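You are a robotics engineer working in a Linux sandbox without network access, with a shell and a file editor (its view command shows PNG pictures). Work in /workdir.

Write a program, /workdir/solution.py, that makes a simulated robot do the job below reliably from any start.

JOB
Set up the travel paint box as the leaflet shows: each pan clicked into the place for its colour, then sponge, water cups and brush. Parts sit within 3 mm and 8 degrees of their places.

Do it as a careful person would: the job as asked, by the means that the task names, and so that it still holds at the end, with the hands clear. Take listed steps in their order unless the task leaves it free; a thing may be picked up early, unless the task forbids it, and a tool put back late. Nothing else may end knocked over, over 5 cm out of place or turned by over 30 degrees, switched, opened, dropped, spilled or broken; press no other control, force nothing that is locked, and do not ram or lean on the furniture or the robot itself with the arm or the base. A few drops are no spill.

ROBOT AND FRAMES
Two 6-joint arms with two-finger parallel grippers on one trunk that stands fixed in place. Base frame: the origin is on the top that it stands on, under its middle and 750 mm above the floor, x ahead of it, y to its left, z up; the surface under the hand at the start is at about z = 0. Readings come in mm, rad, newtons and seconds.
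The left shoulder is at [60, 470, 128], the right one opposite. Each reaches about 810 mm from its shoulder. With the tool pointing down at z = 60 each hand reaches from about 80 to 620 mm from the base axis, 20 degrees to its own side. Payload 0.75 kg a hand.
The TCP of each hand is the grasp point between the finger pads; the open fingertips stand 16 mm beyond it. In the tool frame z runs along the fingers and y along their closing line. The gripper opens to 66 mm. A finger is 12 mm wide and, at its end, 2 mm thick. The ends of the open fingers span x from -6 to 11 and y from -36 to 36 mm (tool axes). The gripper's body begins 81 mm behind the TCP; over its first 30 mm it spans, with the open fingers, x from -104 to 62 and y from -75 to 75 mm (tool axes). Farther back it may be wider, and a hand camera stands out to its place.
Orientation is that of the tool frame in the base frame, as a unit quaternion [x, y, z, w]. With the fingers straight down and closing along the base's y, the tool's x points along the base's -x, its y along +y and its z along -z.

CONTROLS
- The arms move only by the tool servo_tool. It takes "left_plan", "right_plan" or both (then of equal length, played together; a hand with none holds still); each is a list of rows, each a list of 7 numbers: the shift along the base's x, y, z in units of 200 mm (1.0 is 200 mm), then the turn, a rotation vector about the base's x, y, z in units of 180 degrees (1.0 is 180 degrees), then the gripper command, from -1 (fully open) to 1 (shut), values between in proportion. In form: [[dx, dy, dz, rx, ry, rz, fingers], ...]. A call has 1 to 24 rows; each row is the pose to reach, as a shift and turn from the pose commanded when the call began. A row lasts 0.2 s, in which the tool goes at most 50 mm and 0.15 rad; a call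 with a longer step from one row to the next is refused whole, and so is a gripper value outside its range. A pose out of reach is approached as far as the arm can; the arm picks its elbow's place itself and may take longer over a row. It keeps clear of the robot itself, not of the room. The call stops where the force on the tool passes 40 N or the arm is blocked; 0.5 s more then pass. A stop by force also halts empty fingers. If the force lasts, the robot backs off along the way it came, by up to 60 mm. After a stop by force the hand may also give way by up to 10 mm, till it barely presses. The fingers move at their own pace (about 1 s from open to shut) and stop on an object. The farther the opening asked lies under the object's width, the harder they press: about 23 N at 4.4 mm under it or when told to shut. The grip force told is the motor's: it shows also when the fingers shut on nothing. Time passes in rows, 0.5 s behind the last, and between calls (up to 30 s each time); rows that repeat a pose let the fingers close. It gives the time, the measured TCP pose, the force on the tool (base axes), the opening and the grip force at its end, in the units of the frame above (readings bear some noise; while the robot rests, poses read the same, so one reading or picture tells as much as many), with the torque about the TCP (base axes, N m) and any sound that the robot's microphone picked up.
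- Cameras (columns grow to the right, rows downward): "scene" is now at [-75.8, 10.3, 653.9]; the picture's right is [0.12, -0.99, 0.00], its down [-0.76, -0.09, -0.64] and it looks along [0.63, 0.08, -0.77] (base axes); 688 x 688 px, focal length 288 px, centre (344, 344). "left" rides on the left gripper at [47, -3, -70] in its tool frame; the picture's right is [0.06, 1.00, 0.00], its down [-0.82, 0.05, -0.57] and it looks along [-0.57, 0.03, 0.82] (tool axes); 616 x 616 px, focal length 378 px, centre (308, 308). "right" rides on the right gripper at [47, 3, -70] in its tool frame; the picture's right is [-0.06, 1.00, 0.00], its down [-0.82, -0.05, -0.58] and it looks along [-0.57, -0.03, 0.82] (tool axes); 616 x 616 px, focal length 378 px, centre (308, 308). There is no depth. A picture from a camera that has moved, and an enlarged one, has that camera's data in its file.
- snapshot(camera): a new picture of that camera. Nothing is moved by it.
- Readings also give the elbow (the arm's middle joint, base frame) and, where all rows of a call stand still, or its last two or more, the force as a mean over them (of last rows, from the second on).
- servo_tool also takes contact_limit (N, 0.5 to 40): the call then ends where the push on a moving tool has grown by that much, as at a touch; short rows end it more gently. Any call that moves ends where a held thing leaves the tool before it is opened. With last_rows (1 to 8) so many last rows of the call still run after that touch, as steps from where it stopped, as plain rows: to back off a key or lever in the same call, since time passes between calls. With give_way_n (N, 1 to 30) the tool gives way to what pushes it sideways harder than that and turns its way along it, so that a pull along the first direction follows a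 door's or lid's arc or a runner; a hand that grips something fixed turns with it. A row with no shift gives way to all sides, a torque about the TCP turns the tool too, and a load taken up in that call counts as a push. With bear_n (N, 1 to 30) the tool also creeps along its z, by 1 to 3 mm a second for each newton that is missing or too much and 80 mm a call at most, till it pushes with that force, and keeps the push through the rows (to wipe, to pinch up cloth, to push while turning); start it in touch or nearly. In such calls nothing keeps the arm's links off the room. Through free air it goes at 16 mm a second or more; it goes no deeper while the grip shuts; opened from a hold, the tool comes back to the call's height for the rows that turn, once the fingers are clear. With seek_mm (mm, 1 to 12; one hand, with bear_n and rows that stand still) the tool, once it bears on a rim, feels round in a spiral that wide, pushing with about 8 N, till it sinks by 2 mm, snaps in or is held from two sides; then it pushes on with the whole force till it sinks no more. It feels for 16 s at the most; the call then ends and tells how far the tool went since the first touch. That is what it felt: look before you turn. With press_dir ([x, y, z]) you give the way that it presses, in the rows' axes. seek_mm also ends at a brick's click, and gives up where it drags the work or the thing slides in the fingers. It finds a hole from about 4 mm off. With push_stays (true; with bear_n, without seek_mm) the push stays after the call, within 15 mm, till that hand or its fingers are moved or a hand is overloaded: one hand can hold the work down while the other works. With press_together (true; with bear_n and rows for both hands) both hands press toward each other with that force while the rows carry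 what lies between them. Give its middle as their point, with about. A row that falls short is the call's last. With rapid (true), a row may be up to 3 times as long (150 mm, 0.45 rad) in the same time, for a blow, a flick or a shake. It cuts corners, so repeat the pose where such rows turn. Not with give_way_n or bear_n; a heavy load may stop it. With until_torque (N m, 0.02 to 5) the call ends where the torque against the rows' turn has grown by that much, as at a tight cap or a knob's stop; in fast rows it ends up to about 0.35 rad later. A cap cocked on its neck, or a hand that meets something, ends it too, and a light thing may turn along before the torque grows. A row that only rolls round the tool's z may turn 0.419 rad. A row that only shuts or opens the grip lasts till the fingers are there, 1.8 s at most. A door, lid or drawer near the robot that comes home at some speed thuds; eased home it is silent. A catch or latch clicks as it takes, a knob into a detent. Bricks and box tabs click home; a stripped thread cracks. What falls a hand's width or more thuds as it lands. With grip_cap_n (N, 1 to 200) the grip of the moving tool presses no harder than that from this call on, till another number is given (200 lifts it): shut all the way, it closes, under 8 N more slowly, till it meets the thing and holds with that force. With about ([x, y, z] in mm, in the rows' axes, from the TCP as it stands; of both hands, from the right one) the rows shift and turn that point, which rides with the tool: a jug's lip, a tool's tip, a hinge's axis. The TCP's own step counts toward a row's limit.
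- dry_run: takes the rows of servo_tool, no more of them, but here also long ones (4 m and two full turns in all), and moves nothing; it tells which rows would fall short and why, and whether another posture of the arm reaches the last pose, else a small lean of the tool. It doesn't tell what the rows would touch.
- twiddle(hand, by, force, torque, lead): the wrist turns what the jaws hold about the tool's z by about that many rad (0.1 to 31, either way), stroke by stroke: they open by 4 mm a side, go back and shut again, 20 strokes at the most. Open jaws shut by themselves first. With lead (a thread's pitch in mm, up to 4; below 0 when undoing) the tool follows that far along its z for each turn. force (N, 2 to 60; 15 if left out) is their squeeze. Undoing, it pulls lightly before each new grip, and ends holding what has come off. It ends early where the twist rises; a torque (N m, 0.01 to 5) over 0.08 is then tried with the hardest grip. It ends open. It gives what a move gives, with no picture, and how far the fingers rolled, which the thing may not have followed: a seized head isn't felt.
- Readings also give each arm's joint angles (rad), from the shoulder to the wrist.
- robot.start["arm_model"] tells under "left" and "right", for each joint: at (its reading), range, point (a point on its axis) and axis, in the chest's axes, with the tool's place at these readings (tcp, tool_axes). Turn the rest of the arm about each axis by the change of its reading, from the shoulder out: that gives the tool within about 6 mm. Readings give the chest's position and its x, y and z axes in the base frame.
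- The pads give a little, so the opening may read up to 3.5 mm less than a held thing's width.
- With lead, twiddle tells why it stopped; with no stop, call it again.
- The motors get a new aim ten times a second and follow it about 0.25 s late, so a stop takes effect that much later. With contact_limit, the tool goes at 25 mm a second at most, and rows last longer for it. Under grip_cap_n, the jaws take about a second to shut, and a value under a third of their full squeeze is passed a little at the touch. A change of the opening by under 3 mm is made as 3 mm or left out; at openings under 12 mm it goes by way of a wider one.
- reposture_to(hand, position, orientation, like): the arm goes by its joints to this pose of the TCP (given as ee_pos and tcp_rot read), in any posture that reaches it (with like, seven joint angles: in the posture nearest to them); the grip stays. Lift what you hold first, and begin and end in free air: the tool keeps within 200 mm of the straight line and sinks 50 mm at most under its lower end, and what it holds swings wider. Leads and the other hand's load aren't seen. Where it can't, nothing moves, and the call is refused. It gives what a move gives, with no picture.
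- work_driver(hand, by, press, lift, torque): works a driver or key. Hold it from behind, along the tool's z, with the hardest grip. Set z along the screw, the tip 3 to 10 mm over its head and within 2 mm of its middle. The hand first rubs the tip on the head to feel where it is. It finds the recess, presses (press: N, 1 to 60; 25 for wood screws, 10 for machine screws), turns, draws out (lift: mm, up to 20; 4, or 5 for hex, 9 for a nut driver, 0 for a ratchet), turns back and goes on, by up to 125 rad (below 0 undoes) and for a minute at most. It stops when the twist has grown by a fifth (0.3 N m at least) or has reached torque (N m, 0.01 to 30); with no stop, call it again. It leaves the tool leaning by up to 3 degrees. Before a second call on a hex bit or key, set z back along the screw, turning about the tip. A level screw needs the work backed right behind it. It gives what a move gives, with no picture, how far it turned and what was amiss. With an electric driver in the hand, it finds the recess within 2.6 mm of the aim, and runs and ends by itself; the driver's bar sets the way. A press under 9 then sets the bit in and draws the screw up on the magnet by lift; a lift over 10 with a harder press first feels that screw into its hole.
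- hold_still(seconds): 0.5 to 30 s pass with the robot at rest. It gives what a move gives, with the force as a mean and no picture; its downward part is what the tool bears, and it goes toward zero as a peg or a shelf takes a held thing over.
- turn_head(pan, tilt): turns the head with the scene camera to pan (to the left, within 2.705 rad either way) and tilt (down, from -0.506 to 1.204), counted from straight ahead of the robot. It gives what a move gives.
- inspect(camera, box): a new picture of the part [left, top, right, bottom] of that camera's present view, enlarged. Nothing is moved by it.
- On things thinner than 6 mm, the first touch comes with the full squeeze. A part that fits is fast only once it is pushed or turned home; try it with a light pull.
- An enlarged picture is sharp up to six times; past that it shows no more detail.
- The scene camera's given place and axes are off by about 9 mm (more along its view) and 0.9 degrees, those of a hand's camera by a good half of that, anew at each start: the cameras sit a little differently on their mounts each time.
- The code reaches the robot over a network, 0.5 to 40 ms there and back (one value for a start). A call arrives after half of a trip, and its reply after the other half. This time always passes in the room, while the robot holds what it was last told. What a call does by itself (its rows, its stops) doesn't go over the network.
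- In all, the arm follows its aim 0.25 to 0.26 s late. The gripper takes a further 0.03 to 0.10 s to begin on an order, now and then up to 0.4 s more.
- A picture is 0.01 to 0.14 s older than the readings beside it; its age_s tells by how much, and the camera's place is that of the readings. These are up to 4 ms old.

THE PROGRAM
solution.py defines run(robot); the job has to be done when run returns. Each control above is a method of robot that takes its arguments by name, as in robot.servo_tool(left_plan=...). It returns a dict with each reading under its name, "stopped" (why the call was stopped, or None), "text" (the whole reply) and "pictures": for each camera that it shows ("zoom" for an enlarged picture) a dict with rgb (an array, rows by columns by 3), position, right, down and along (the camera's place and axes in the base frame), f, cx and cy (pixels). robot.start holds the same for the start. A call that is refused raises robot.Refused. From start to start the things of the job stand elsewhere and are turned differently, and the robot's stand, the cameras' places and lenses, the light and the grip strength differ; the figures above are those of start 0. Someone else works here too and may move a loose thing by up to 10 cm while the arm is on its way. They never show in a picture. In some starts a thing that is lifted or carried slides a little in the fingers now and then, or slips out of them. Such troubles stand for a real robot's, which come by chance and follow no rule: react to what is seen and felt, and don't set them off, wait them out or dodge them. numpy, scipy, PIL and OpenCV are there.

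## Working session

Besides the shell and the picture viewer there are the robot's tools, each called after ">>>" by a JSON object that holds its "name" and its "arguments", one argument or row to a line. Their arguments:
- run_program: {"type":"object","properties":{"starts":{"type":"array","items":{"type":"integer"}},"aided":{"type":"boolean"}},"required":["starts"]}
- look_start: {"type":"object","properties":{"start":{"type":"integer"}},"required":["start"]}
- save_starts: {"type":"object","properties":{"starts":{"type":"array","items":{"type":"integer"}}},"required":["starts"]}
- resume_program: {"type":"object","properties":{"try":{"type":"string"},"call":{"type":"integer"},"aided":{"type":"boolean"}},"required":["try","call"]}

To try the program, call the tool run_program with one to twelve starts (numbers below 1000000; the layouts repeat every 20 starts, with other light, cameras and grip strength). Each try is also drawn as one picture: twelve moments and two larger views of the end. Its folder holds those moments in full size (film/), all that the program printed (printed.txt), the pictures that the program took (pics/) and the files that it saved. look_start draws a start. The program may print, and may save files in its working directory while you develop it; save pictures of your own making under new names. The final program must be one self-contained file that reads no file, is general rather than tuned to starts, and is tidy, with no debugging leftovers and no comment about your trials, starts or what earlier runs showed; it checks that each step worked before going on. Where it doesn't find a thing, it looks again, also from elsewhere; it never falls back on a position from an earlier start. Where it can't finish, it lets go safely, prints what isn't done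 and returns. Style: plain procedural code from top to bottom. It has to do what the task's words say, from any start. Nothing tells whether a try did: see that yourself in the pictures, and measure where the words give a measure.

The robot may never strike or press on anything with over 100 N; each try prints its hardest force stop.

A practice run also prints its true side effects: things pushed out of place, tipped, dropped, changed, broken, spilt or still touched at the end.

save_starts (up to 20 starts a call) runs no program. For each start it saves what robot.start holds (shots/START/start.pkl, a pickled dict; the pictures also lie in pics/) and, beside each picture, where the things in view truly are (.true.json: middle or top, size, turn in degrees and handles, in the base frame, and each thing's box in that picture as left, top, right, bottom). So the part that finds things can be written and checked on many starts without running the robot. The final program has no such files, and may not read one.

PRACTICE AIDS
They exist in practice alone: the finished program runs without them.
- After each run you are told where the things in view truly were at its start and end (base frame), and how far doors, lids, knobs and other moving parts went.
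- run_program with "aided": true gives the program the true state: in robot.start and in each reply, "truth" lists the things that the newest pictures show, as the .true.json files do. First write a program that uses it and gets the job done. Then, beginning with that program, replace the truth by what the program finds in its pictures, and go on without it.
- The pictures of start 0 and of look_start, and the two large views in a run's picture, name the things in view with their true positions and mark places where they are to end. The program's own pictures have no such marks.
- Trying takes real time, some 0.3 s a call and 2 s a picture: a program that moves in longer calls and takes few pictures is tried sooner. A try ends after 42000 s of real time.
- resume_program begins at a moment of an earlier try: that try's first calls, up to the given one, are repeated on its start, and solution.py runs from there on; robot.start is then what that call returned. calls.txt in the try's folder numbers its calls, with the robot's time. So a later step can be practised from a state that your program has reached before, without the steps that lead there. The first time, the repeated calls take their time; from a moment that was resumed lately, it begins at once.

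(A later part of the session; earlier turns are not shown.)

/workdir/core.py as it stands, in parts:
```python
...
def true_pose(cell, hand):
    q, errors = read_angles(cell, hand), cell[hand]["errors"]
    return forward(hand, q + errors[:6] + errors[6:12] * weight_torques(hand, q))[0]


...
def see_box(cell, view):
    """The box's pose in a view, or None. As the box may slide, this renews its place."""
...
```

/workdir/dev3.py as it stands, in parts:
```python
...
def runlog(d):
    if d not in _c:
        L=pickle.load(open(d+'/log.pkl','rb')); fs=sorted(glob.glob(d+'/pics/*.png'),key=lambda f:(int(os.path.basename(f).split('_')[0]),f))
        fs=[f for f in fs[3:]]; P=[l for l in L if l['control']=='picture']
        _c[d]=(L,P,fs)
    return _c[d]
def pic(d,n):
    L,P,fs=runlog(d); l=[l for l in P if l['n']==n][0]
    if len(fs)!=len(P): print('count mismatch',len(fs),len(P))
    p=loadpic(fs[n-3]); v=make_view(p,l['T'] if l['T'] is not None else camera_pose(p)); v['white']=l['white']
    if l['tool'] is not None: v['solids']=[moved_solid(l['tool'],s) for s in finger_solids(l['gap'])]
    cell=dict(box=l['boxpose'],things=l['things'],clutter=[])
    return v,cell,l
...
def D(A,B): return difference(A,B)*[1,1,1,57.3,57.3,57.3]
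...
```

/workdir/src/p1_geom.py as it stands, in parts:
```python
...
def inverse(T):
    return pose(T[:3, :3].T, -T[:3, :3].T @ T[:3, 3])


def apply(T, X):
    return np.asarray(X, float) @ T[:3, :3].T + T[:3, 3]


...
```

```bash
cd /workdir && python summ.py 026; grep -n -E "box \[|INSTALL|LETGO|PAT|PICK|!!" runs/026_start134/trace.txt | tail -75
```

```text
===== runs/026_start117 The paint box is set up. | calls 489 real 1122 cpu 115
   purple True picks=2 lowers=3 pics ['32']
   yellow True picks=3 lowers=4 pics ['45']
   green True picks=2 lowers=3 pics ['91']
   brush True picks=1 pickfail=1 lowers=2 notthere=1 search=1 unseated=1 pics ['121']
===== runs/026_start125 The paint box is set up. | calls 457 real 1043 cpu 106
   orange True picks=2 lowers=5 spot=1 lowfail=1 pics ['50']
   brown True picks=2 pickfail=1 lowers=3 denied=10 pics ['71']
   brush True picks=1 pickfail=1 lowers=2 notthere=1 search=1 pics ['117']
===== runs/026_start128 The paint box is set up. | calls 476 real 993 cpu 93
   orange True picks=2 lowers=3 pics ['50']
   sponge True picks=2 lowers=3 pics ['95']
   brush True picks=2 lowers=2 search=1 stop=2 unseated=1 lowfail=1 pics ['114']
===== runs/026_start131 The paint box is set up. | calls 508 real 1160 cpu 97
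   yellow True picks=1 lowers=4 pics ['42']
   pink True picks=2 lowers=3 pics ['49']
   white True picks=2 lowers=3 pics ['62']
   teal True picks=1 lowers=4 pics ['80']
   sponge True picks=2 lowers=4 boxnone=1 pics ['104']
   == CHECK clicks 12 loose 1 unseated=1 pics []
   brush True picks=2 lowers=4 unseated=4 pics ['125']
===== runs/026_start134 The paint box is set up. | calls 493 real 1209 cpu 136
   pink True picks=1 lowers=5 pics ['45']
   orange True picks=2 pickfail=1 lowers=3 notthere=1 search=1 pics ['53']
   sponge True picks=3 lowers=5 pics ['106']
   == CHECK clicks 12 loose 3 unseated=1 pics []
   brush True picks=1 lowers=2 unseated=1 pics ['129']
===== runs/026_start137 The paint box is set up. | calls 475 real 1184 cpu 164
   purple True picks=2 lowers=3 pics ['30']
   yellow True picks=3 pickfail=1 lowers=4 notthere=1 search=1 pics ['43']
   green True picks=2 lowers=3 pics ['97']
   == CHECK clicks 12 loose 0 unseated=1 pics ['132']
===== runs/026_start138 The paint box is set up. | calls 524 real 1256 cpu 175
   white True picks=3 lowers=6 spot=1 lowfail=1 pics ['55']
   black True picks=3 lowers=4 notthere=1 search=1 pics ['68']
   teal True picks=1 lowers=4 pics ['93']
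   green True picks=4 lowers=5 pics ['105']
   brush True picks=1 lowers=2 unseated=1 pics ['142']
===== runs/026_start139 The paint box is set up. | calls 519 real 1198 cpu 125
   white True picks=2 lowers=3 pics ['57']
   black True picks=2 lowers=3 pics ['65']
   brown True picks=3 lowers=4 pics ['73']
   teal True picks=2 lowers=3 pics ['84']
   sponge True picks=2 lowers=3 pics ['108']
   front cup True picks=2 lowers=3 pics ['122']
   == CHECK clicks 12 loose 0 unseated=1 pics ['135']
===== runs/026_start140 The paint box is set up. | calls 545 real 1309 cpu 174
   red True picks=2 lowers=3 pics ['37']
   yellow True picks=3 pickfail=1 lowers=4 notthere=1 search=1 pics ['45']
   orange True picks=2 lowers=3 pics ['71']
   white True picks=2 lowers=3 pics ['79']
   black True picks=2 lowers=4 stop=4 clickfail=2 unseated=1 pics ['87']
   teal True picks=1 pickfail=1 lowers=2 pics ['103']
   brush True picks=1 lowers=2 unseated=1 pics ['142']
===== runs/026_start141 The paint box is set up. | calls 544 real 1222 cpu 123
   red True picks=1 lowers=4 pics ['46']
   pink True picks=3 lowers=5 pics ['58']
   orange True picks=2 lowers=3 pics ['70']
   sponge True picks=2 lowers=4 unseated=3 pics ['114']
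   front cup True picks=1 pickfail=1 lowers=2 notthere=1 search=1 pics ['130']
   brush True picks=2 pickfail=1 lowers=4 notthere=1 search=1 unseated=3 pics ['144']
===== runs/026_start143 The paint box is set up. | calls 499 real 1117 cpu 110
   purple True picks=3 lowers=4 pics ['32']
   white True picks=2 lowers=3 pics ['64']
   grey True picks=2 lowers=3 pics ['88']
   front cup True picks=2 lowers=3 pics ['118']
   brush True picks=1 pickfail=1 lowers=2 notthere=1 search=1 pics ['126']
===== runs/026_start145 The paint box is set up. | calls 517 real 1118 cpu 94
   purple True picks=2 lowers=4 stop=2 clickfail=2 unseated=4 pics ['32']
   white True picks=1 lowers=5 pics ['63']
   brown True picks=2 lowers=3 denied=4 pics ['76']
   teal True picks=2 lowers=7 clickfail=1 unseated=3 pics ['85']
   sponge True picks=2 lowers=4 unseated=2 pics ['114']
   brush True picks=1 pickfail=1 lowers=2 notthere=1 search=1 pics ['135']
311:      box [ 0.   0.1  1.4 -0.1 -0.3  0. ] share 0.75 len 1024
316:      LETGO dz 0.0 F 6.2 gap 18.1 ff 16.3 | dz 0.0 F 3.6 gap 18.1 ff 16.4 | dz -0.1 F -0.2 gap 25.2 ff 0.0
317:      box [ 0.2 -0.4  0.8 -0.1 -0.2 -0. ] share 0.75 len 1408
322:      box [ 0.1 -0.1  0.8  0.2  0.1  0. ] share 0.79 len 1159
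326:      !! call 281 t=621 stopped None heard snap
330:== INSTALL brown True cpu 2 real 824
338:  PICK teal right w19 o32 tilt 14>10 final gap 18.5
341:      box [-0.4 -0.6  0.5  0.4  0.2  0. ] share 0.81 len 1231
344:      box [ 0.3 -0.3  0.6  0.4  0.3  0. ] share 0.82 len 865
349:      LETGO dz 0.0 F 5.2 gap 18.5 ff 16.0 | dz 0.2 F -0.7 gap 18.1 ff 15.6 | dz 0.4 F -0.2 gap 25.2 ff 0.0
350:      box [-0.2  0.7  0.4  0.4  0.1 -0.1] share 0.82 len 1594
355:      box [ 0.   0.5  0.8 -0.3 -0.7  0.1] share 0.70 len 1245
359:      !! call 305 t=673 stopped None heard snap
363:== INSTALL teal True cpu 2 real 871
371:  PICK grey left w30 o43 tilt 10>10 final gap 29.2
374:      box [-0.6  1.2  0.7 -0.4  0.2 -0.3] share 0.77 len 1321
377:      box [ 0.1 -0.1  0.6 -0.5  0.3  0.1] share 0.75 len 1261
382:      LETGO dz 0.0 F 8.2 gap 29.2 ff 15.6 | dz 0.7 F -1.1 gap 29.2 ff 15.6 | dz 0.9 F 0.3 gap 36.3 ff 0.1
383:      box [-0.3 -0.2  0.4 -0.4  0.1 -0.2] share 0.76 len 1552
388:      box [-0.1 -0.4  0.7  0.2 -0.1  0.2] share 0.74 len 1236
393:      !! call 329 t=719 stopped None heard snap
397:== INSTALL grey True cpu 2 real 913
405:  PICK green right w30 o43 tilt 0>0 final gap 29.2
408:      box [-0.1 -1.   0.8  0.2  0.1  0.1] share 0.80 len 1318
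411:      box [ 0.1 -0.   1.   0.1  0.2 -0.1] share 0.80 len 1185
416:      LETGO dz 0.0 F 9.2 gap 29.2 ff 16.1 | dz 0.2 F 1.9 gap 29.2 ff 15.6 | dz -0.2 F -1.6 gap 36.3 ff 0.1
417:      box [-0.1 -0.   1.   0.1 -0.1 -0. ] share 0.81 len 1535
421:      box [0.1 0.2 0.6 0.2 0.1 0. ] share 0.78 len 1293
425:      !! call 351 t=758 stopped None heard snap
429:== INSTALL green True cpu 2 real 950
438:  PICK blue left w30 o37 tilt 10>10 final gap 29.2
441:      box [-0.  -0.6  0.9 -0.3 -0.5  0.1] share 0.61 len 1594
444:      box [ 0.1 -0.   1.  -0.4 -0.5 -0. ] share 0.59 len 1568
449:      LETGO dz 0.0 F 11.4 gap 29.2 ff 15.9 | dz 0.1 F 0.0 gap 29.2 ff 15.4 | dz 0.2 F 0.2 gap 36.3 ff 0.1
450:      box [-0.5  0.1  0.8 -0.3 -0.5  0. ] share 0.62 len 1976
454:      box [ 0.4  0.2  1.  -0.3 -0.8  0.1] share 0.63 len 1385
459:      !! call 374 t=798 stopped None heard snap
463:== INSTALL blue True cpu 2 real 987
465:      box [-1.   0.6 -0.1  0.2 -0.1 -0.2] share 0.74 len 2982
486:  PICK sponge left w20 o33 tilt 50>40 [252.6 238.3  51. ] gap 15.2
493:      LETGO dz 0.0 F 7.9 gap 15.5 ff 6.6 | dz -0.2 F 0.6 gap 15.2 ff 6.8 | dz -0.3 F 0.2 gap 26.3 ff 0.0
502:  PICK sponge left w16 o29 tilt 50>40 [342.6 237.9  23. ] gap 12.6
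509:      LETGO dz 0.0 F 6.4 gap 12.6 ff 5.7 | dz -0.1 F -0.5 gap 12.6 ff 5.5 | dz -0.2 F -0.6 gap 21.5 ff 0.0
518:  PICK sponge left w16 o29 tilt 0>0 final gap 12.2
521:      box [ 0.7 -0.9 -0.2 -0.6 -0.7  0.1] share 0.73 len 1617
524:      box [-0.2 -0.1 -0.2 -0.5 -0.5  0.1] share 0.72 len 1178
529:      box [ 0.3 -0.5 -0.2 -0.6 -0.6 -0.2] share 0.74 len 1197
537:      LETGO dz 0.0 F 7.3 gap 11.8 ff 6.6 | dz -0.1 F -0.3 gap 11.8 ff 7.1 | dz 0.0 F -2.1 gap 13.3 ff 0.1 | dz 0.0 F -2.7 gap 13.3 ff 0.1 | dz 1.1 F -5.6 gap 13.3 ff 0.1 | dz 1.2 F -0.2 gap 13.3 ff 0.1
538:      box [ 0.4  7.7  3.8  1.2 -0.4  0.2] share 0.66 len 1680
542:      box [-0.2 -1.4  4.3  1.7  0.4  0.1] share 0.55 len 483
550:      box [ 0.1  2.3  5.8  1.7 -0.  -0.2] share 0.58 len 627
553:  PAT sponge True
554:== INSTALL sponge True cpu 11 real 1128
556:      box [ 0.2  0.   3.5  1.9 -0.2  0. ] share 0.72 len 3065
578:  PICK back cup right w34 o47 tilt 0>0 final gap 33.3
581:      box [-0.3  0.3  4.6  1.6 -0.6 -0.4] share 0.73 len 779
584:      box [ 0.2 -0.4  4.2  0.7 -0.6 -0.2] share 0.68 len 639
589:      LETGO dz 0.0 F 5.6 gap 33.3 ff 9.0 | dz 0.1 F -1.1 gap 33.3 ff 8.7 | dz 0.1 F -0.1 gap 40.3 ff 0.1
590:      box [-0.5  0.1  4.7  1.5 -0.5  0.3] share 0.69 len 1065
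593:== INSTALL back cup True cpu 1 real 1154
601:  PICK front cup right w34 o47 tilt 0>0 final gap 32.6
604:      box [ 0.4  0.4  3.9  0.8 -0.6  0.2] share 0.51 len 1044
607:      box [-0.1 -0.4  4.5  1.1 -0.2  0.1] share 0.56 len 1089
612:      LETGO dz 0.0 F 4.4 gap 32.6 ff 6.3 | dz 0.1 F -1.7 gap 32.6 ff 5.9 | dz 0.3 F -0.2 gap 39.6 ff 0.0
613:      box [ 0.   0.2  4.6  1.5 -0.4 -0.1] share 0.59 len 1527
616:== INSTALL front cup True cpu 1 real 1176
618:      box [-0.  -0.5  4.1  1.8 -0.2  0.1] share 0.71 len 3185
642:  PICK brush right w8 o15 tilt 0>0 final gap 8.1
645:      box [-0.  -0.1  4.5  1.2 -0.1  0. ] share 0.71 len 1234
648:      box [-0.1  0.1  4.2  0.6 -0.2 -0.1] share 0.65 len 1098
653:      LETGO dz 0.0 F 3.1 gap 8.1 ff 10.7 | dz 0.1 F -1.2 gap 8.1 ff 11.3 | dz 0.2 F 0.1 gap 15.2 ff 0.1
654:      box [ 0.2 -0.1  4.1  0.6 -0.1  0.1] share 0.67 len 1443
658:      box [-0.2 -0.4  4.6  0.4 -0.  -0. ] share 0.57 len 1949
661:== INSTALL brush True cpu 1 real 1204
663:      box [ 0.1  0.4  4.   1.8 -0.3 -0. ] share 0.68 len 3457
```

View /workdir/runs/026_start134/film.png

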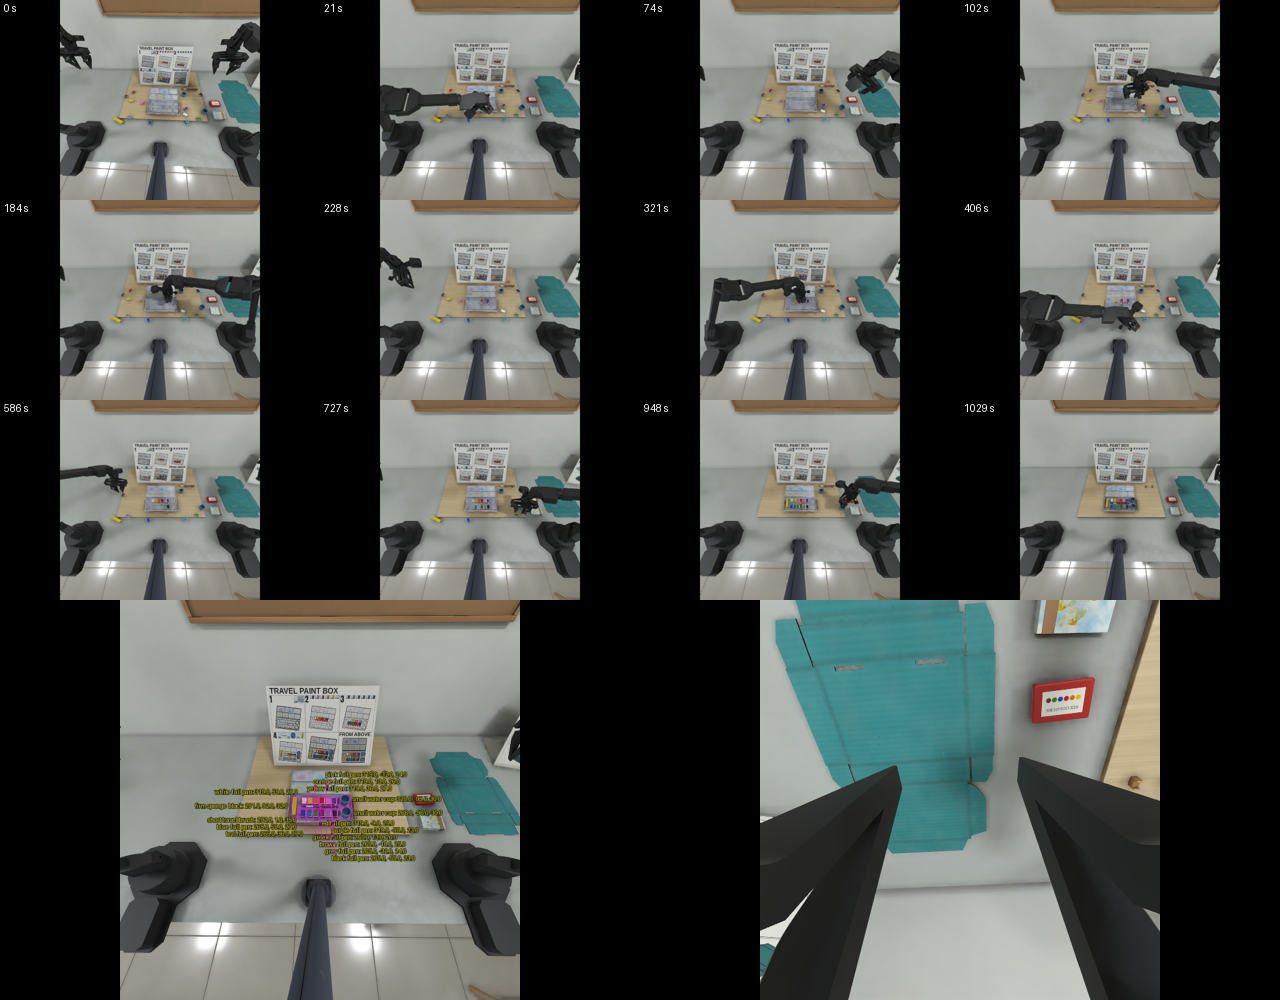

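```bash
cd /workdir && sed -n 510,556p runs/026_start134/trace.txt; cat dev3.py | head -40
```

```text
    look pic 111 sponge moved [-0.5 -0.3 -0.  -0.1 -0.1 -0.2] at [343.2 238.6  22.7] tilt 180 share 0.90 len 171 col 0.08
 plan sponge  cpu 0 call 408 t=875
        travel left True [ 0.7 -0.6  0.9 -0.1 -0.2  0. ]
    look pic 112 sponge moved [   0.4   -0.1    0.2   -1.  -179.9   -0.1] at [343.6 238.5  22.9] tilt 0 share 0.90 len 172 col 0.10
        gap 29 -> 28.5 0.0
        move True [ 0.1  0.1  1.  -0.   0.1  0.2] F [ 1.  -1.6  1.8] z 40
        gap 0 -> 12.6 8.6
        move True [ 0.3  0.2  0.9 -0.   0.3  0.3] F [ 0.4  0.4 -3. ] z 65
  PICK sponge left w16 o29 tilt 0>0 final gap 12.2
        travel left True [ 0.   0.   0.1 -0.2 -0.1  0. ]
    held pic 113 [ 4.2 -0.2 -3.8 -0.2 -6.   0.8] share 0.89 len 116 gap 12.2
      box [ 0.7 -0.9 -0.2 -0.6 -0.7  0.1] share 0.73 len 1617
        move True [-1.5 -0.4  0.4  0.2 -0.   0. ] F [-4.6  4.9  1.7] z 51
    held pic 114 [ 3.8 -0.2 -3.6 -0.2 -7.   0.3] share 0.93 len 117 gap 12.2
      box [-0.2 -0.1 -0.2 -0.5 -0.5  0.1] share 0.72 len 1178
      stop at -0.5
        move True [ 0.4 -1.3  5.4 -0.4 -0.4 -0. ] F [-0.6  0.8  9.1] z 37
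        move True [ 0.1  0.5 -1.3  0.1  0.2 -0.1] F [-0.9  1.6 -2.1] z 51
    held pic 115 [ -0.2  -0.1  -4.4  -0.1 -12.8  -0.4] share 0.94 len 117 gap 12.2
      box [ 0.3 -0.5 -0.2 -0.6 -0.6 -0.2] share 0.74 len 1197
      stop at 0.5
        move True [ 0.6  0.6  0.8 -0.2 -0.2  0.1] F [ 1.6 -0.7  7.3] z 37
        gap 22 -> 13.3 0.1
        gap 13.3 -> 13.3 0.1
        move True [-0.4  0.6 -3.9  0.2  0.   0.1] F [-0.4 -1.5 -5.6] z 43
        gap 22 -> 13.3 0.1
        move True [-0.5  1.4 -1.2 -0.2  0.  -0.4] F [-0.4  1.1 -2.7] z 74
      LETGO dz 0.0 F 7.3 gap 11.8 ff 6.6 | dz -0.1 F -0.3 gap 11.8 ff 7.1 | dz 0.0 F -2.1 gap 13.3 ff 0.1 | dz 0.0 F -2.7 gap 13.3 ff 0.1 | dz 1.1 F -5.6 gap 13.3 ff 0.1 | dz 1.2 F -0.2 gap 13.3 ff 0.1
      box [ 0.4  7.7  3.8  1.2 -0.4  0.2] share 0.66 len 1680
      seated? sponge True [ 0.6 -0.   1.7  0.9 -1.  -0.3] share 0.93 len 171 col 0.11
    look pic 116 sponge SEATED
        travel left True [ 1.2  0.5 -1.3  0.3  0.  -0.3]
      box [-0.2 -1.4  4.3  1.7  0.4  0.1] share 0.55 len 483
      seated? sponge True [ 0.9  1.3  0.9 -0.3 -1.1  0.1] share 0.82 len 160 col 0.16
    look pic 117 sponge SEATED
        move True [ 1.2 -0.4  1.6 -0.1 -0.   0.2] F [ 1.8 -0.8  4.9] z 55
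        move True [-0.3  0.6 -0.3 -0.1  0.1  0.1] F [ 0.1 -0.4 -1.7] z 70
        move True [-0.1  0.6  2.1 -0.1 -0.3 -0.1] F [ 0.2 -0.6  6.2] z 55
        move True [ 0.   0.6  0.5  0.4  0.  -0.1] F [ 0.   1.2 -2.7] z 70
        move True [ 0.9  0.  -1.   0.2  0.1 -0.1] F [ 3.5 -5.   0.4] z 78
      box [ 0.1  2.3  5.8  1.7 -0.  -0.2] share 0.58 len 627
      seated? sponge True [-0.6 -0.1 -0.8 -0.1 -1.6  0.8] share 0.91 len 176 col 0.13
    look pic 118 sponge SEATED
  PAT sponge True
== INSTALL sponge True cpu 11 real 1128
        travel left True [ 0.8  0.5  1.  -0.   0.2 -0.1]
      box [ 0.2  0.   3.5  1.9 -0.2  0. ] share 0.72 len 3065
from dev2 import *
np.set_printoptions(linewidth=200,suppress=True,precision=2)
_c={}
def runlog(d):
    if d not in _c:
        L=pickle.load(open(d+'/log.pkl','rb')); fs=sorted(glob.glob(d+'/pics/*.png'),key=lambda f:(int(os.path.basename(f).split('_')[0]),f))
        fs=[f for f in fs[3:]]; P=[l for l in L if l['control']=='picture']
        _c[d]=(L,P,fs)
    return _c[d]
def pic(d,n):
    L,P,fs=runlog(d); l=[l for l in P if l['n']==n][0]
    if len(fs)!=len(P): print('count mismatch',len(fs),len(P))
    p=loadpic(fs[n-3]); v=make_view(p,l['T'] if l['T'] is not None else camera_pose(p)); v['white']=l['white']
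    if l['tool'] is not None: v['solids']=[moved_solid(l['tool'],s) for s in finger_solids(l['gap'])]
    cell=dict(box=l['boxpose'],things=l['things'],clutter=[])
    return v,cell,l
def headview(d,last):
    L,P,fs=runlog(d); by={l['n']:l for l in P}; ns=[last]
    while ns[0]-1 in by and by[ns[0]-1]['camera']=='scene' and by[ns[0]-1]['box'] is not None and tuple(by[ns[0]-1]['box'][1::-1])<tuple(by[ns[0]]['box'][1::-1]): ns.insert(0,ns[0]-1)
    v,cell,l=pic(d,ns[0]); ys=sorted({by[n]['box'][1] for n in ns})
    v['rgb']=np.vstack([np.hstack([pic(d,n)[0]['rgb'] for n in ns if by[n]['box'][1]==y]) for y in ys])
    return v,pic(d,last)[1],ns
def bareview(d):
    L,P,fs=runlog(d); first=[l['n'] for l in P if l['camera']!='scene'][0]; v=headview(d,first-1)[0]
    c=pickle.load(open(d+'/cell.pkl','rb')); v['T']=c['head']['T']; v['white']=c['head']['white']; return v
def thing(cell,name): return [t for t in cell['things'] if t['name']==name][0]
def D(A,B): return difference(A,B)*[1,1,1,57.3,57.3,57.3]
if __name__=='__main__':
    import sys
    d=glob.glob('runs/'+sys.argv[1]+'*')[0]
    show([np.uint8(pic(d,int(n))[0]['rgb']) for n in sys.argv[2:]],3,None if len(sys.argv)<6 else 500)
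```

```bash
cd /workdir && export OMP_NUM_THREADS=1 OPENBLAS_NUM_THREADS=1 && cat > t_jam.py <<'EOF'
from dev3 import *
import sys
d=glob.glob('runs/'+sys.argv[1]+'*')[0]; n=int(sys.argv[2])
L,P,fs=runlog(d); c=pickle.load(open(d+'/cell.pkl','rb'))
v,cell,l=pic(d,n); hand=l['camera']
cell.update(box_missed=0); box=see_box(cell,v); print('box seen',D(box,l['boxpose']))
i=[k for k,x in enumerate(L) if x is l][0]
print('held',l.get('held'))
for x in L[i-1:i+12]:
    if x['control']=='picture': print('pic',x['n']); continue
    c['reply']=x; T=true_pose(c,hand); g=x[hand+'_finger_gap']
    tips=np.array([(xx,s*(g/2+yy),16) for xx in(-1,9) for s in(1,-1) for yy in (1.6,)])
    print(x['control'],'gap',g,'ff',x[hand+'_finger_force'],'F',x[hand+'_wrist_force'],'tips',apply(inverse(box)@T,tips).round(1).tolist(),'grip',x['args'].get(hand+'_plan',[[0]])[-1][-1])
EOF
python t_jam.py 026_start134 115; python dev3.py 026_start134 113 115 116
```

```text
box seen [ 0.29 -0.58 -0.2  -0.62 -0.58 -0.19]
held [[ 0.01 -0.98 -0.22  3.92]
 [ 1.    0.01  0.   -0.08]
 [-0.   -0.22  0.98 14.13]
 [ 0.    0.    0.    1.  ]]
servo_tool gap 12.2 ff 7.7 F [-0.9, 1.6, -2.1] tips [[8.3, 104.1, 16.6], [8.4, 88.7, 16.6], [-1.7, 104.0, 17.9], [-1.5, 88.6, 17.9]] grip 1.0
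pic 115
servo_tool gap 11.8 ff 6.6 F [1.6, -0.7, 7.3] tips [[5.0, 103.1, 5.5], [4.9, 88.1, 5.6], [-4.8, 103.2, 7.7], [-4.8, 88.2, 7.8]] grip 1.0
servo_tool gap 11.8 ff 7.1 F [-1.3, 0.4, -0.3] tips [[5.0, 103.6, 5.4], [4.9, 88.6, 5.5], [-4.8, 103.7, 7.6], [-4.8, 88.7, 7.6]] grip 1.0
servo_tool gap 13.3 ff 0.1 F [-1.4, 0.5, -2.1] tips [[5.2, 104.3, 5.5], [5.1, 87.8, 5.6], [-4.6, 104.3, 7.7], [-4.6, 87.8, 7.7]] grip 0.33333333333333337
servo_tool gap 13.3 ff 0.1 F [-0.2, 1.1, -2.7] tips [[5.3, 104.3, 5.5], [5.2, 87.8, 5.6], [-4.5, 104.3, 7.7], [-4.5, 87.8, 7.7]] grip 0.5969696969696969
servo_tool gap 13.3 ff 0.1 F [-0.4, -1.5, -5.6] tips [[4.9, 105.0, 6.6], [4.8, 88.5, 6.6], [-4.9, 105.1, 8.8], [-4.9, 88.6, 8.8]] grip 0.5969696969696969
servo_tool gap 13.3 ff 0.1 F [-1.2, 1.0, -0.2] tips [[5.1, 105.1, 6.7], [5.0, 88.6, 6.7], [-4.7, 105.1, 8.9], [-4.7, 88.6, 8.9]] grip 0.33333333333333337
servo_tool gap 22.2 ff 0.0 F [-0.4, 1.1, -2.7] tips [[5.0, 110.8, 40.5], [4.8, 85.4, 40.5], [-4.7, 110.9, 42.7], [-5.0, 85.5, 42.7]] grip 0.33333333333333337
pic 116
servo_tool gap 6.3 ff 0.1 F [2.9, -4.5, -0.4] tips [[6.7, 98.2, 51.7], [-2.8, 98.1, 51.8], [6.6, 108.2, 51.8], [-2.9, 108.1, 52.0]] grip 0.8181818181818181
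servo_tool gap 6.3 ff 0.0 F [0.7, -0.8, 2.1] tips [[6.3, 98.0, 36.9], [-3.2, 98.0, 37.0], [6.4, 108.0, 37.1], [-3.1, 108.0, 37.2]] grip 0.8181818181818181
pic 117
```

View /tmp/v.png

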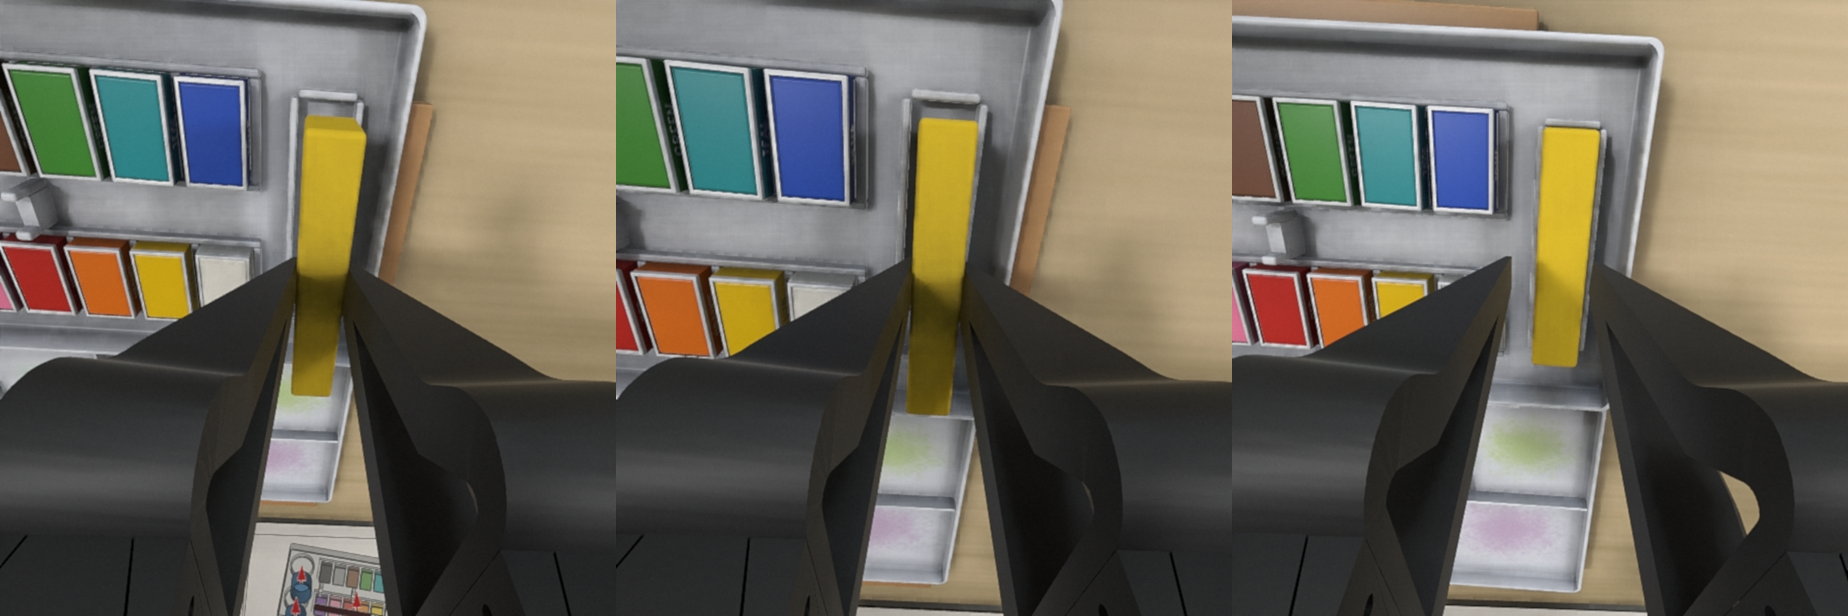

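```bash
cd /workdir && export OMP_NUM_THREADS=1 OPENBLAS_NUM_THREADS=1 && cat > t_jam2.py <<'EOF'
from dev3 import *
import sys
rows=[]
for d in sorted(glob.glob('runs/02[0-36]_*')):
    try: L,P,fs=runlog(d); c=pickle.load(open(d+'/cell.pkl','rb'))
    except Exception as e: continue
    ks=[k for k,x in enumerate(L) if x['control']=='picture' and 'move' in x and x['move']['final'] and x['move']['width'] in (16,20)]
    for k in ks:
        l=L[k]; hand=l['camera']; seq=[]
        for x in L[k+1:k+9]:
            if x['control']=='picture': break
            if x['control']=='servo_tool' and hand+'_plan' in x['args']: seq.append(x)
        op=[j for j,x in enumerate(seq) if x['args'][hand+'_plan'][-1][-1]<0.9]
        if not op: continue
        v,cell,_=pic(d,l['n']); cell.update(box_missed=0); box=see_box(cell,v)
        if box is None: continue
        x=seq[op[0]]; c['reply']=x; T=true_pose(c,hand)
        tips=apply(inverse(box)@T,[(xx,s*8,16) for xx in(-1,9) for s in(1,-1)])
        c['reply']=seq[op[0]-1]; T0=true_pose(c,hand)
        t0=apply(inverse(box)@T0,[(xx,s*8,16) for xx in(-1,9) for s in(1,-1)])
        rows.append((t0[:,2].min(),tips[:,2].min(),tips[:,1].mean(),x[hand+'_finger_gap'],np.degrees(np.arccos(-T[2,2])),seq[0][hand+'_wrist_force'][2],d[5:],hand))
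for r in sorted(rows): print('tip before %.1f after %.1f y %.1f gap %.1f tilt %.0f F %.1f %s %s'%r)
EOF
timeout 550 python t_jam2.py
```

```text
tip before 2.2 after 2.2 y 95.3 gap 11.0 tilt 19 F 13.5 020_start65 left
tip before 2.9 after 2.9 y 95.5 gap 11.5 tilt 28 F 5.9 026_start139 left
tip before 5.1 after 4.6 y 93.7 gap 22.4 tilt 1 F 5.5 021_start85 left
tip before 5.4 after 5.5 y 96.1 gap 13.3 tilt 12 F 7.3 026_start134 left
tip before 5.6 after 6.3 y 94.2 gap 22.0 tilt 1 F 9.3 020_start78 left
tip before 5.8 after 4.9 y 93.9 gap 21.2 tilt 2 F 7.8 021_start67 left
tip before 5.8 after 5.6 y 92.5 gap 21.6 tilt 3 F 7.0 020_start60 left
tip before 6.2 after 6.2 y 94.5 gap 21.4 tilt 1 F 7.5 021_start66 left
tip before 6.2 after 3.3 y 92.2 gap 22.1 tilt 7 F 14.4 020_start80 left
tip before 6.3 after 7.2 y 95.3 gap 21.9 tilt 2 F 11.7 026_start145 left
tip before 6.3 after 6.8 y 94.0 gap 22.0 tilt 1 F 6.8 026_start131 left
tip before 6.5 after 6.9 y 93.7 gap 21.6 tilt 1 F 7.3 026_start131 left
tip before 6.7 after 6.8 y 94.5 gap 22.4 tilt 0 F 7.9 026_start137 left
tip before 6.7 after 6.1 y 93.2 gap 20.9 tilt 2 F 7.6 020_start61 left
tip before 6.7 after 6.8 y 93.7 gap 22.4 tilt 1 F 7.2 023_start117 left
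tip before 6.8 after 6.6 y 94.3 gap 21.7 tilt 1 F 9.3 020_start98 left
tip before 6.8 after 6.6 y 92.6 gap 21.5 tilt 14 F 2.0 022_start103 left
tip before 6.9 after 7.1 y 94.3 gap 22.4 tilt 3 F 7.0 026_start145 left
tip before 7.0 after 6.5 y 93.6 gap 21.4 tilt 1 F 7.2 022_start111 left
tip before 7.0 after 6.9 y 93.4 gap 22.1 tilt 1 F 6.4 026_start138 left
tip before 7.0 after 6.3 y 92.7 gap 21.8 tilt 2 F 2.7 021_start69 left
tip before 7.0 after 7.0 y 94.2 gap 21.7 tilt 2 F 6.8 022_start115 left
tip before 7.2 after 7.1 y 93.9 gap 21.6 tilt 1 F 6.1 021_start70 left
tip before 7.4 after 7.4 y 94.4 gap 22.4 tilt 2 F 8.7 026_start141 left
tip before 7.4 after 7.4 y 94.5 gap 21.4 tilt 1 F 7.0 021_start64 left
tip before 7.4 after 7.5 y 94.9 gap 22.2 tilt 3 F 8.5 023_start125 left
tip before 7.6 after 7.5 y 94.6 gap 22.0 tilt 1 F 8.9 022_start118 left
tip before 7.7 after 6.2 y 94.4 gap 21.3 tilt 3 F 7.4 021_start100 left
tip before 7.8 after 6.2 y 94.5 gap 21.4 tilt 1 F 7.2 022_start116 left
tip before 7.9 after 6.8 y 93.6 gap 21.1 tilt 2 F 8.9 020_start63 left
tip before 7.9 after 7.6 y 93.7 gap 22.0 tilt 29 F 4.2 021_start68 left
tip before 8.0 after 8.1 y 94.9 gap 22.4 tilt 1 F 7.4 023_start62 left
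tip before 8.0 after 8.1 y 95.5 gap 22.1 tilt 32 F 2.8 023_start108 left
tip before 8.0 after 8.0 y 93.6 gap 22.1 tilt 1 F 7.7 026_start117 left
tip before 8.0 after 8.1 y 93.4 gap 21.8 tilt 1 F 9.4 023_start105 left
tip before 8.0 after 5.0 y 95.0 gap 21.6 tilt 1 F 9.7 020_start62 left
tip before 8.0 after 5.2 y 95.6 gap 21.8 tilt 31 F 5.6 022_start108 left
tip before 8.1 after 6.2 y 94.9 gap 22.4 tilt 1 F 7.1 021_start73 left
tip before 8.1 after 6.6 y 94.1 gap 21.8 tilt 9 F 8.5 021_start72 left
tip before 8.4 after 8.3 y 95.6 gap 22.4 tilt 30 F 6.4 021_start74 left
tip before 8.5 after 8.5 y 94.6 gap 21.9 tilt 1 F 8.9 026_start125 left
tip before 8.6 after 8.4 y 93.9 gap 21.8 tilt 1 F 9.0 022_start120 left
tip before 8.7 after 9.0 y 93.2 gap 22.5 tilt 1 F 7.2 026_start140 left
tip before 8.7 after 6.0 y 95.5 gap 22.2 tilt 2 F 7.5 022_start101 left
tip before 8.8 after 6.0 y 93.5 gap 21.8 tilt 3 F 8.6 022_start117 left
tip before 8.8 after 8.8 y 94.3 gap 21.8 tilt 2 F 7.4 023_start116 left
tip before 9.1 after 8.4 y 94.4 gap 22.0 tilt 30 F 6.5 022_start119 left
tip before 9.1 after 7.1 y 93.8 gap 22.4 tilt 3 F 7.8 022_start102 left
tip before 9.3 after 6.9 y 95.1 gap 21.4 tilt 1 F 9.2 021_start71 left
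tip before 9.9 after 9.9 y 95.1 gap 22.0 tilt 1 F 10.1 026_start143 left
tip before 10.2 after 10.2 y 95.8 gap 22.1 tilt 31 F 5.1 026_start128 left
tip before 11.0 after 11.1 y 94.6 gap 21.3 tilt 5 F 11.2 026_start141 left
```

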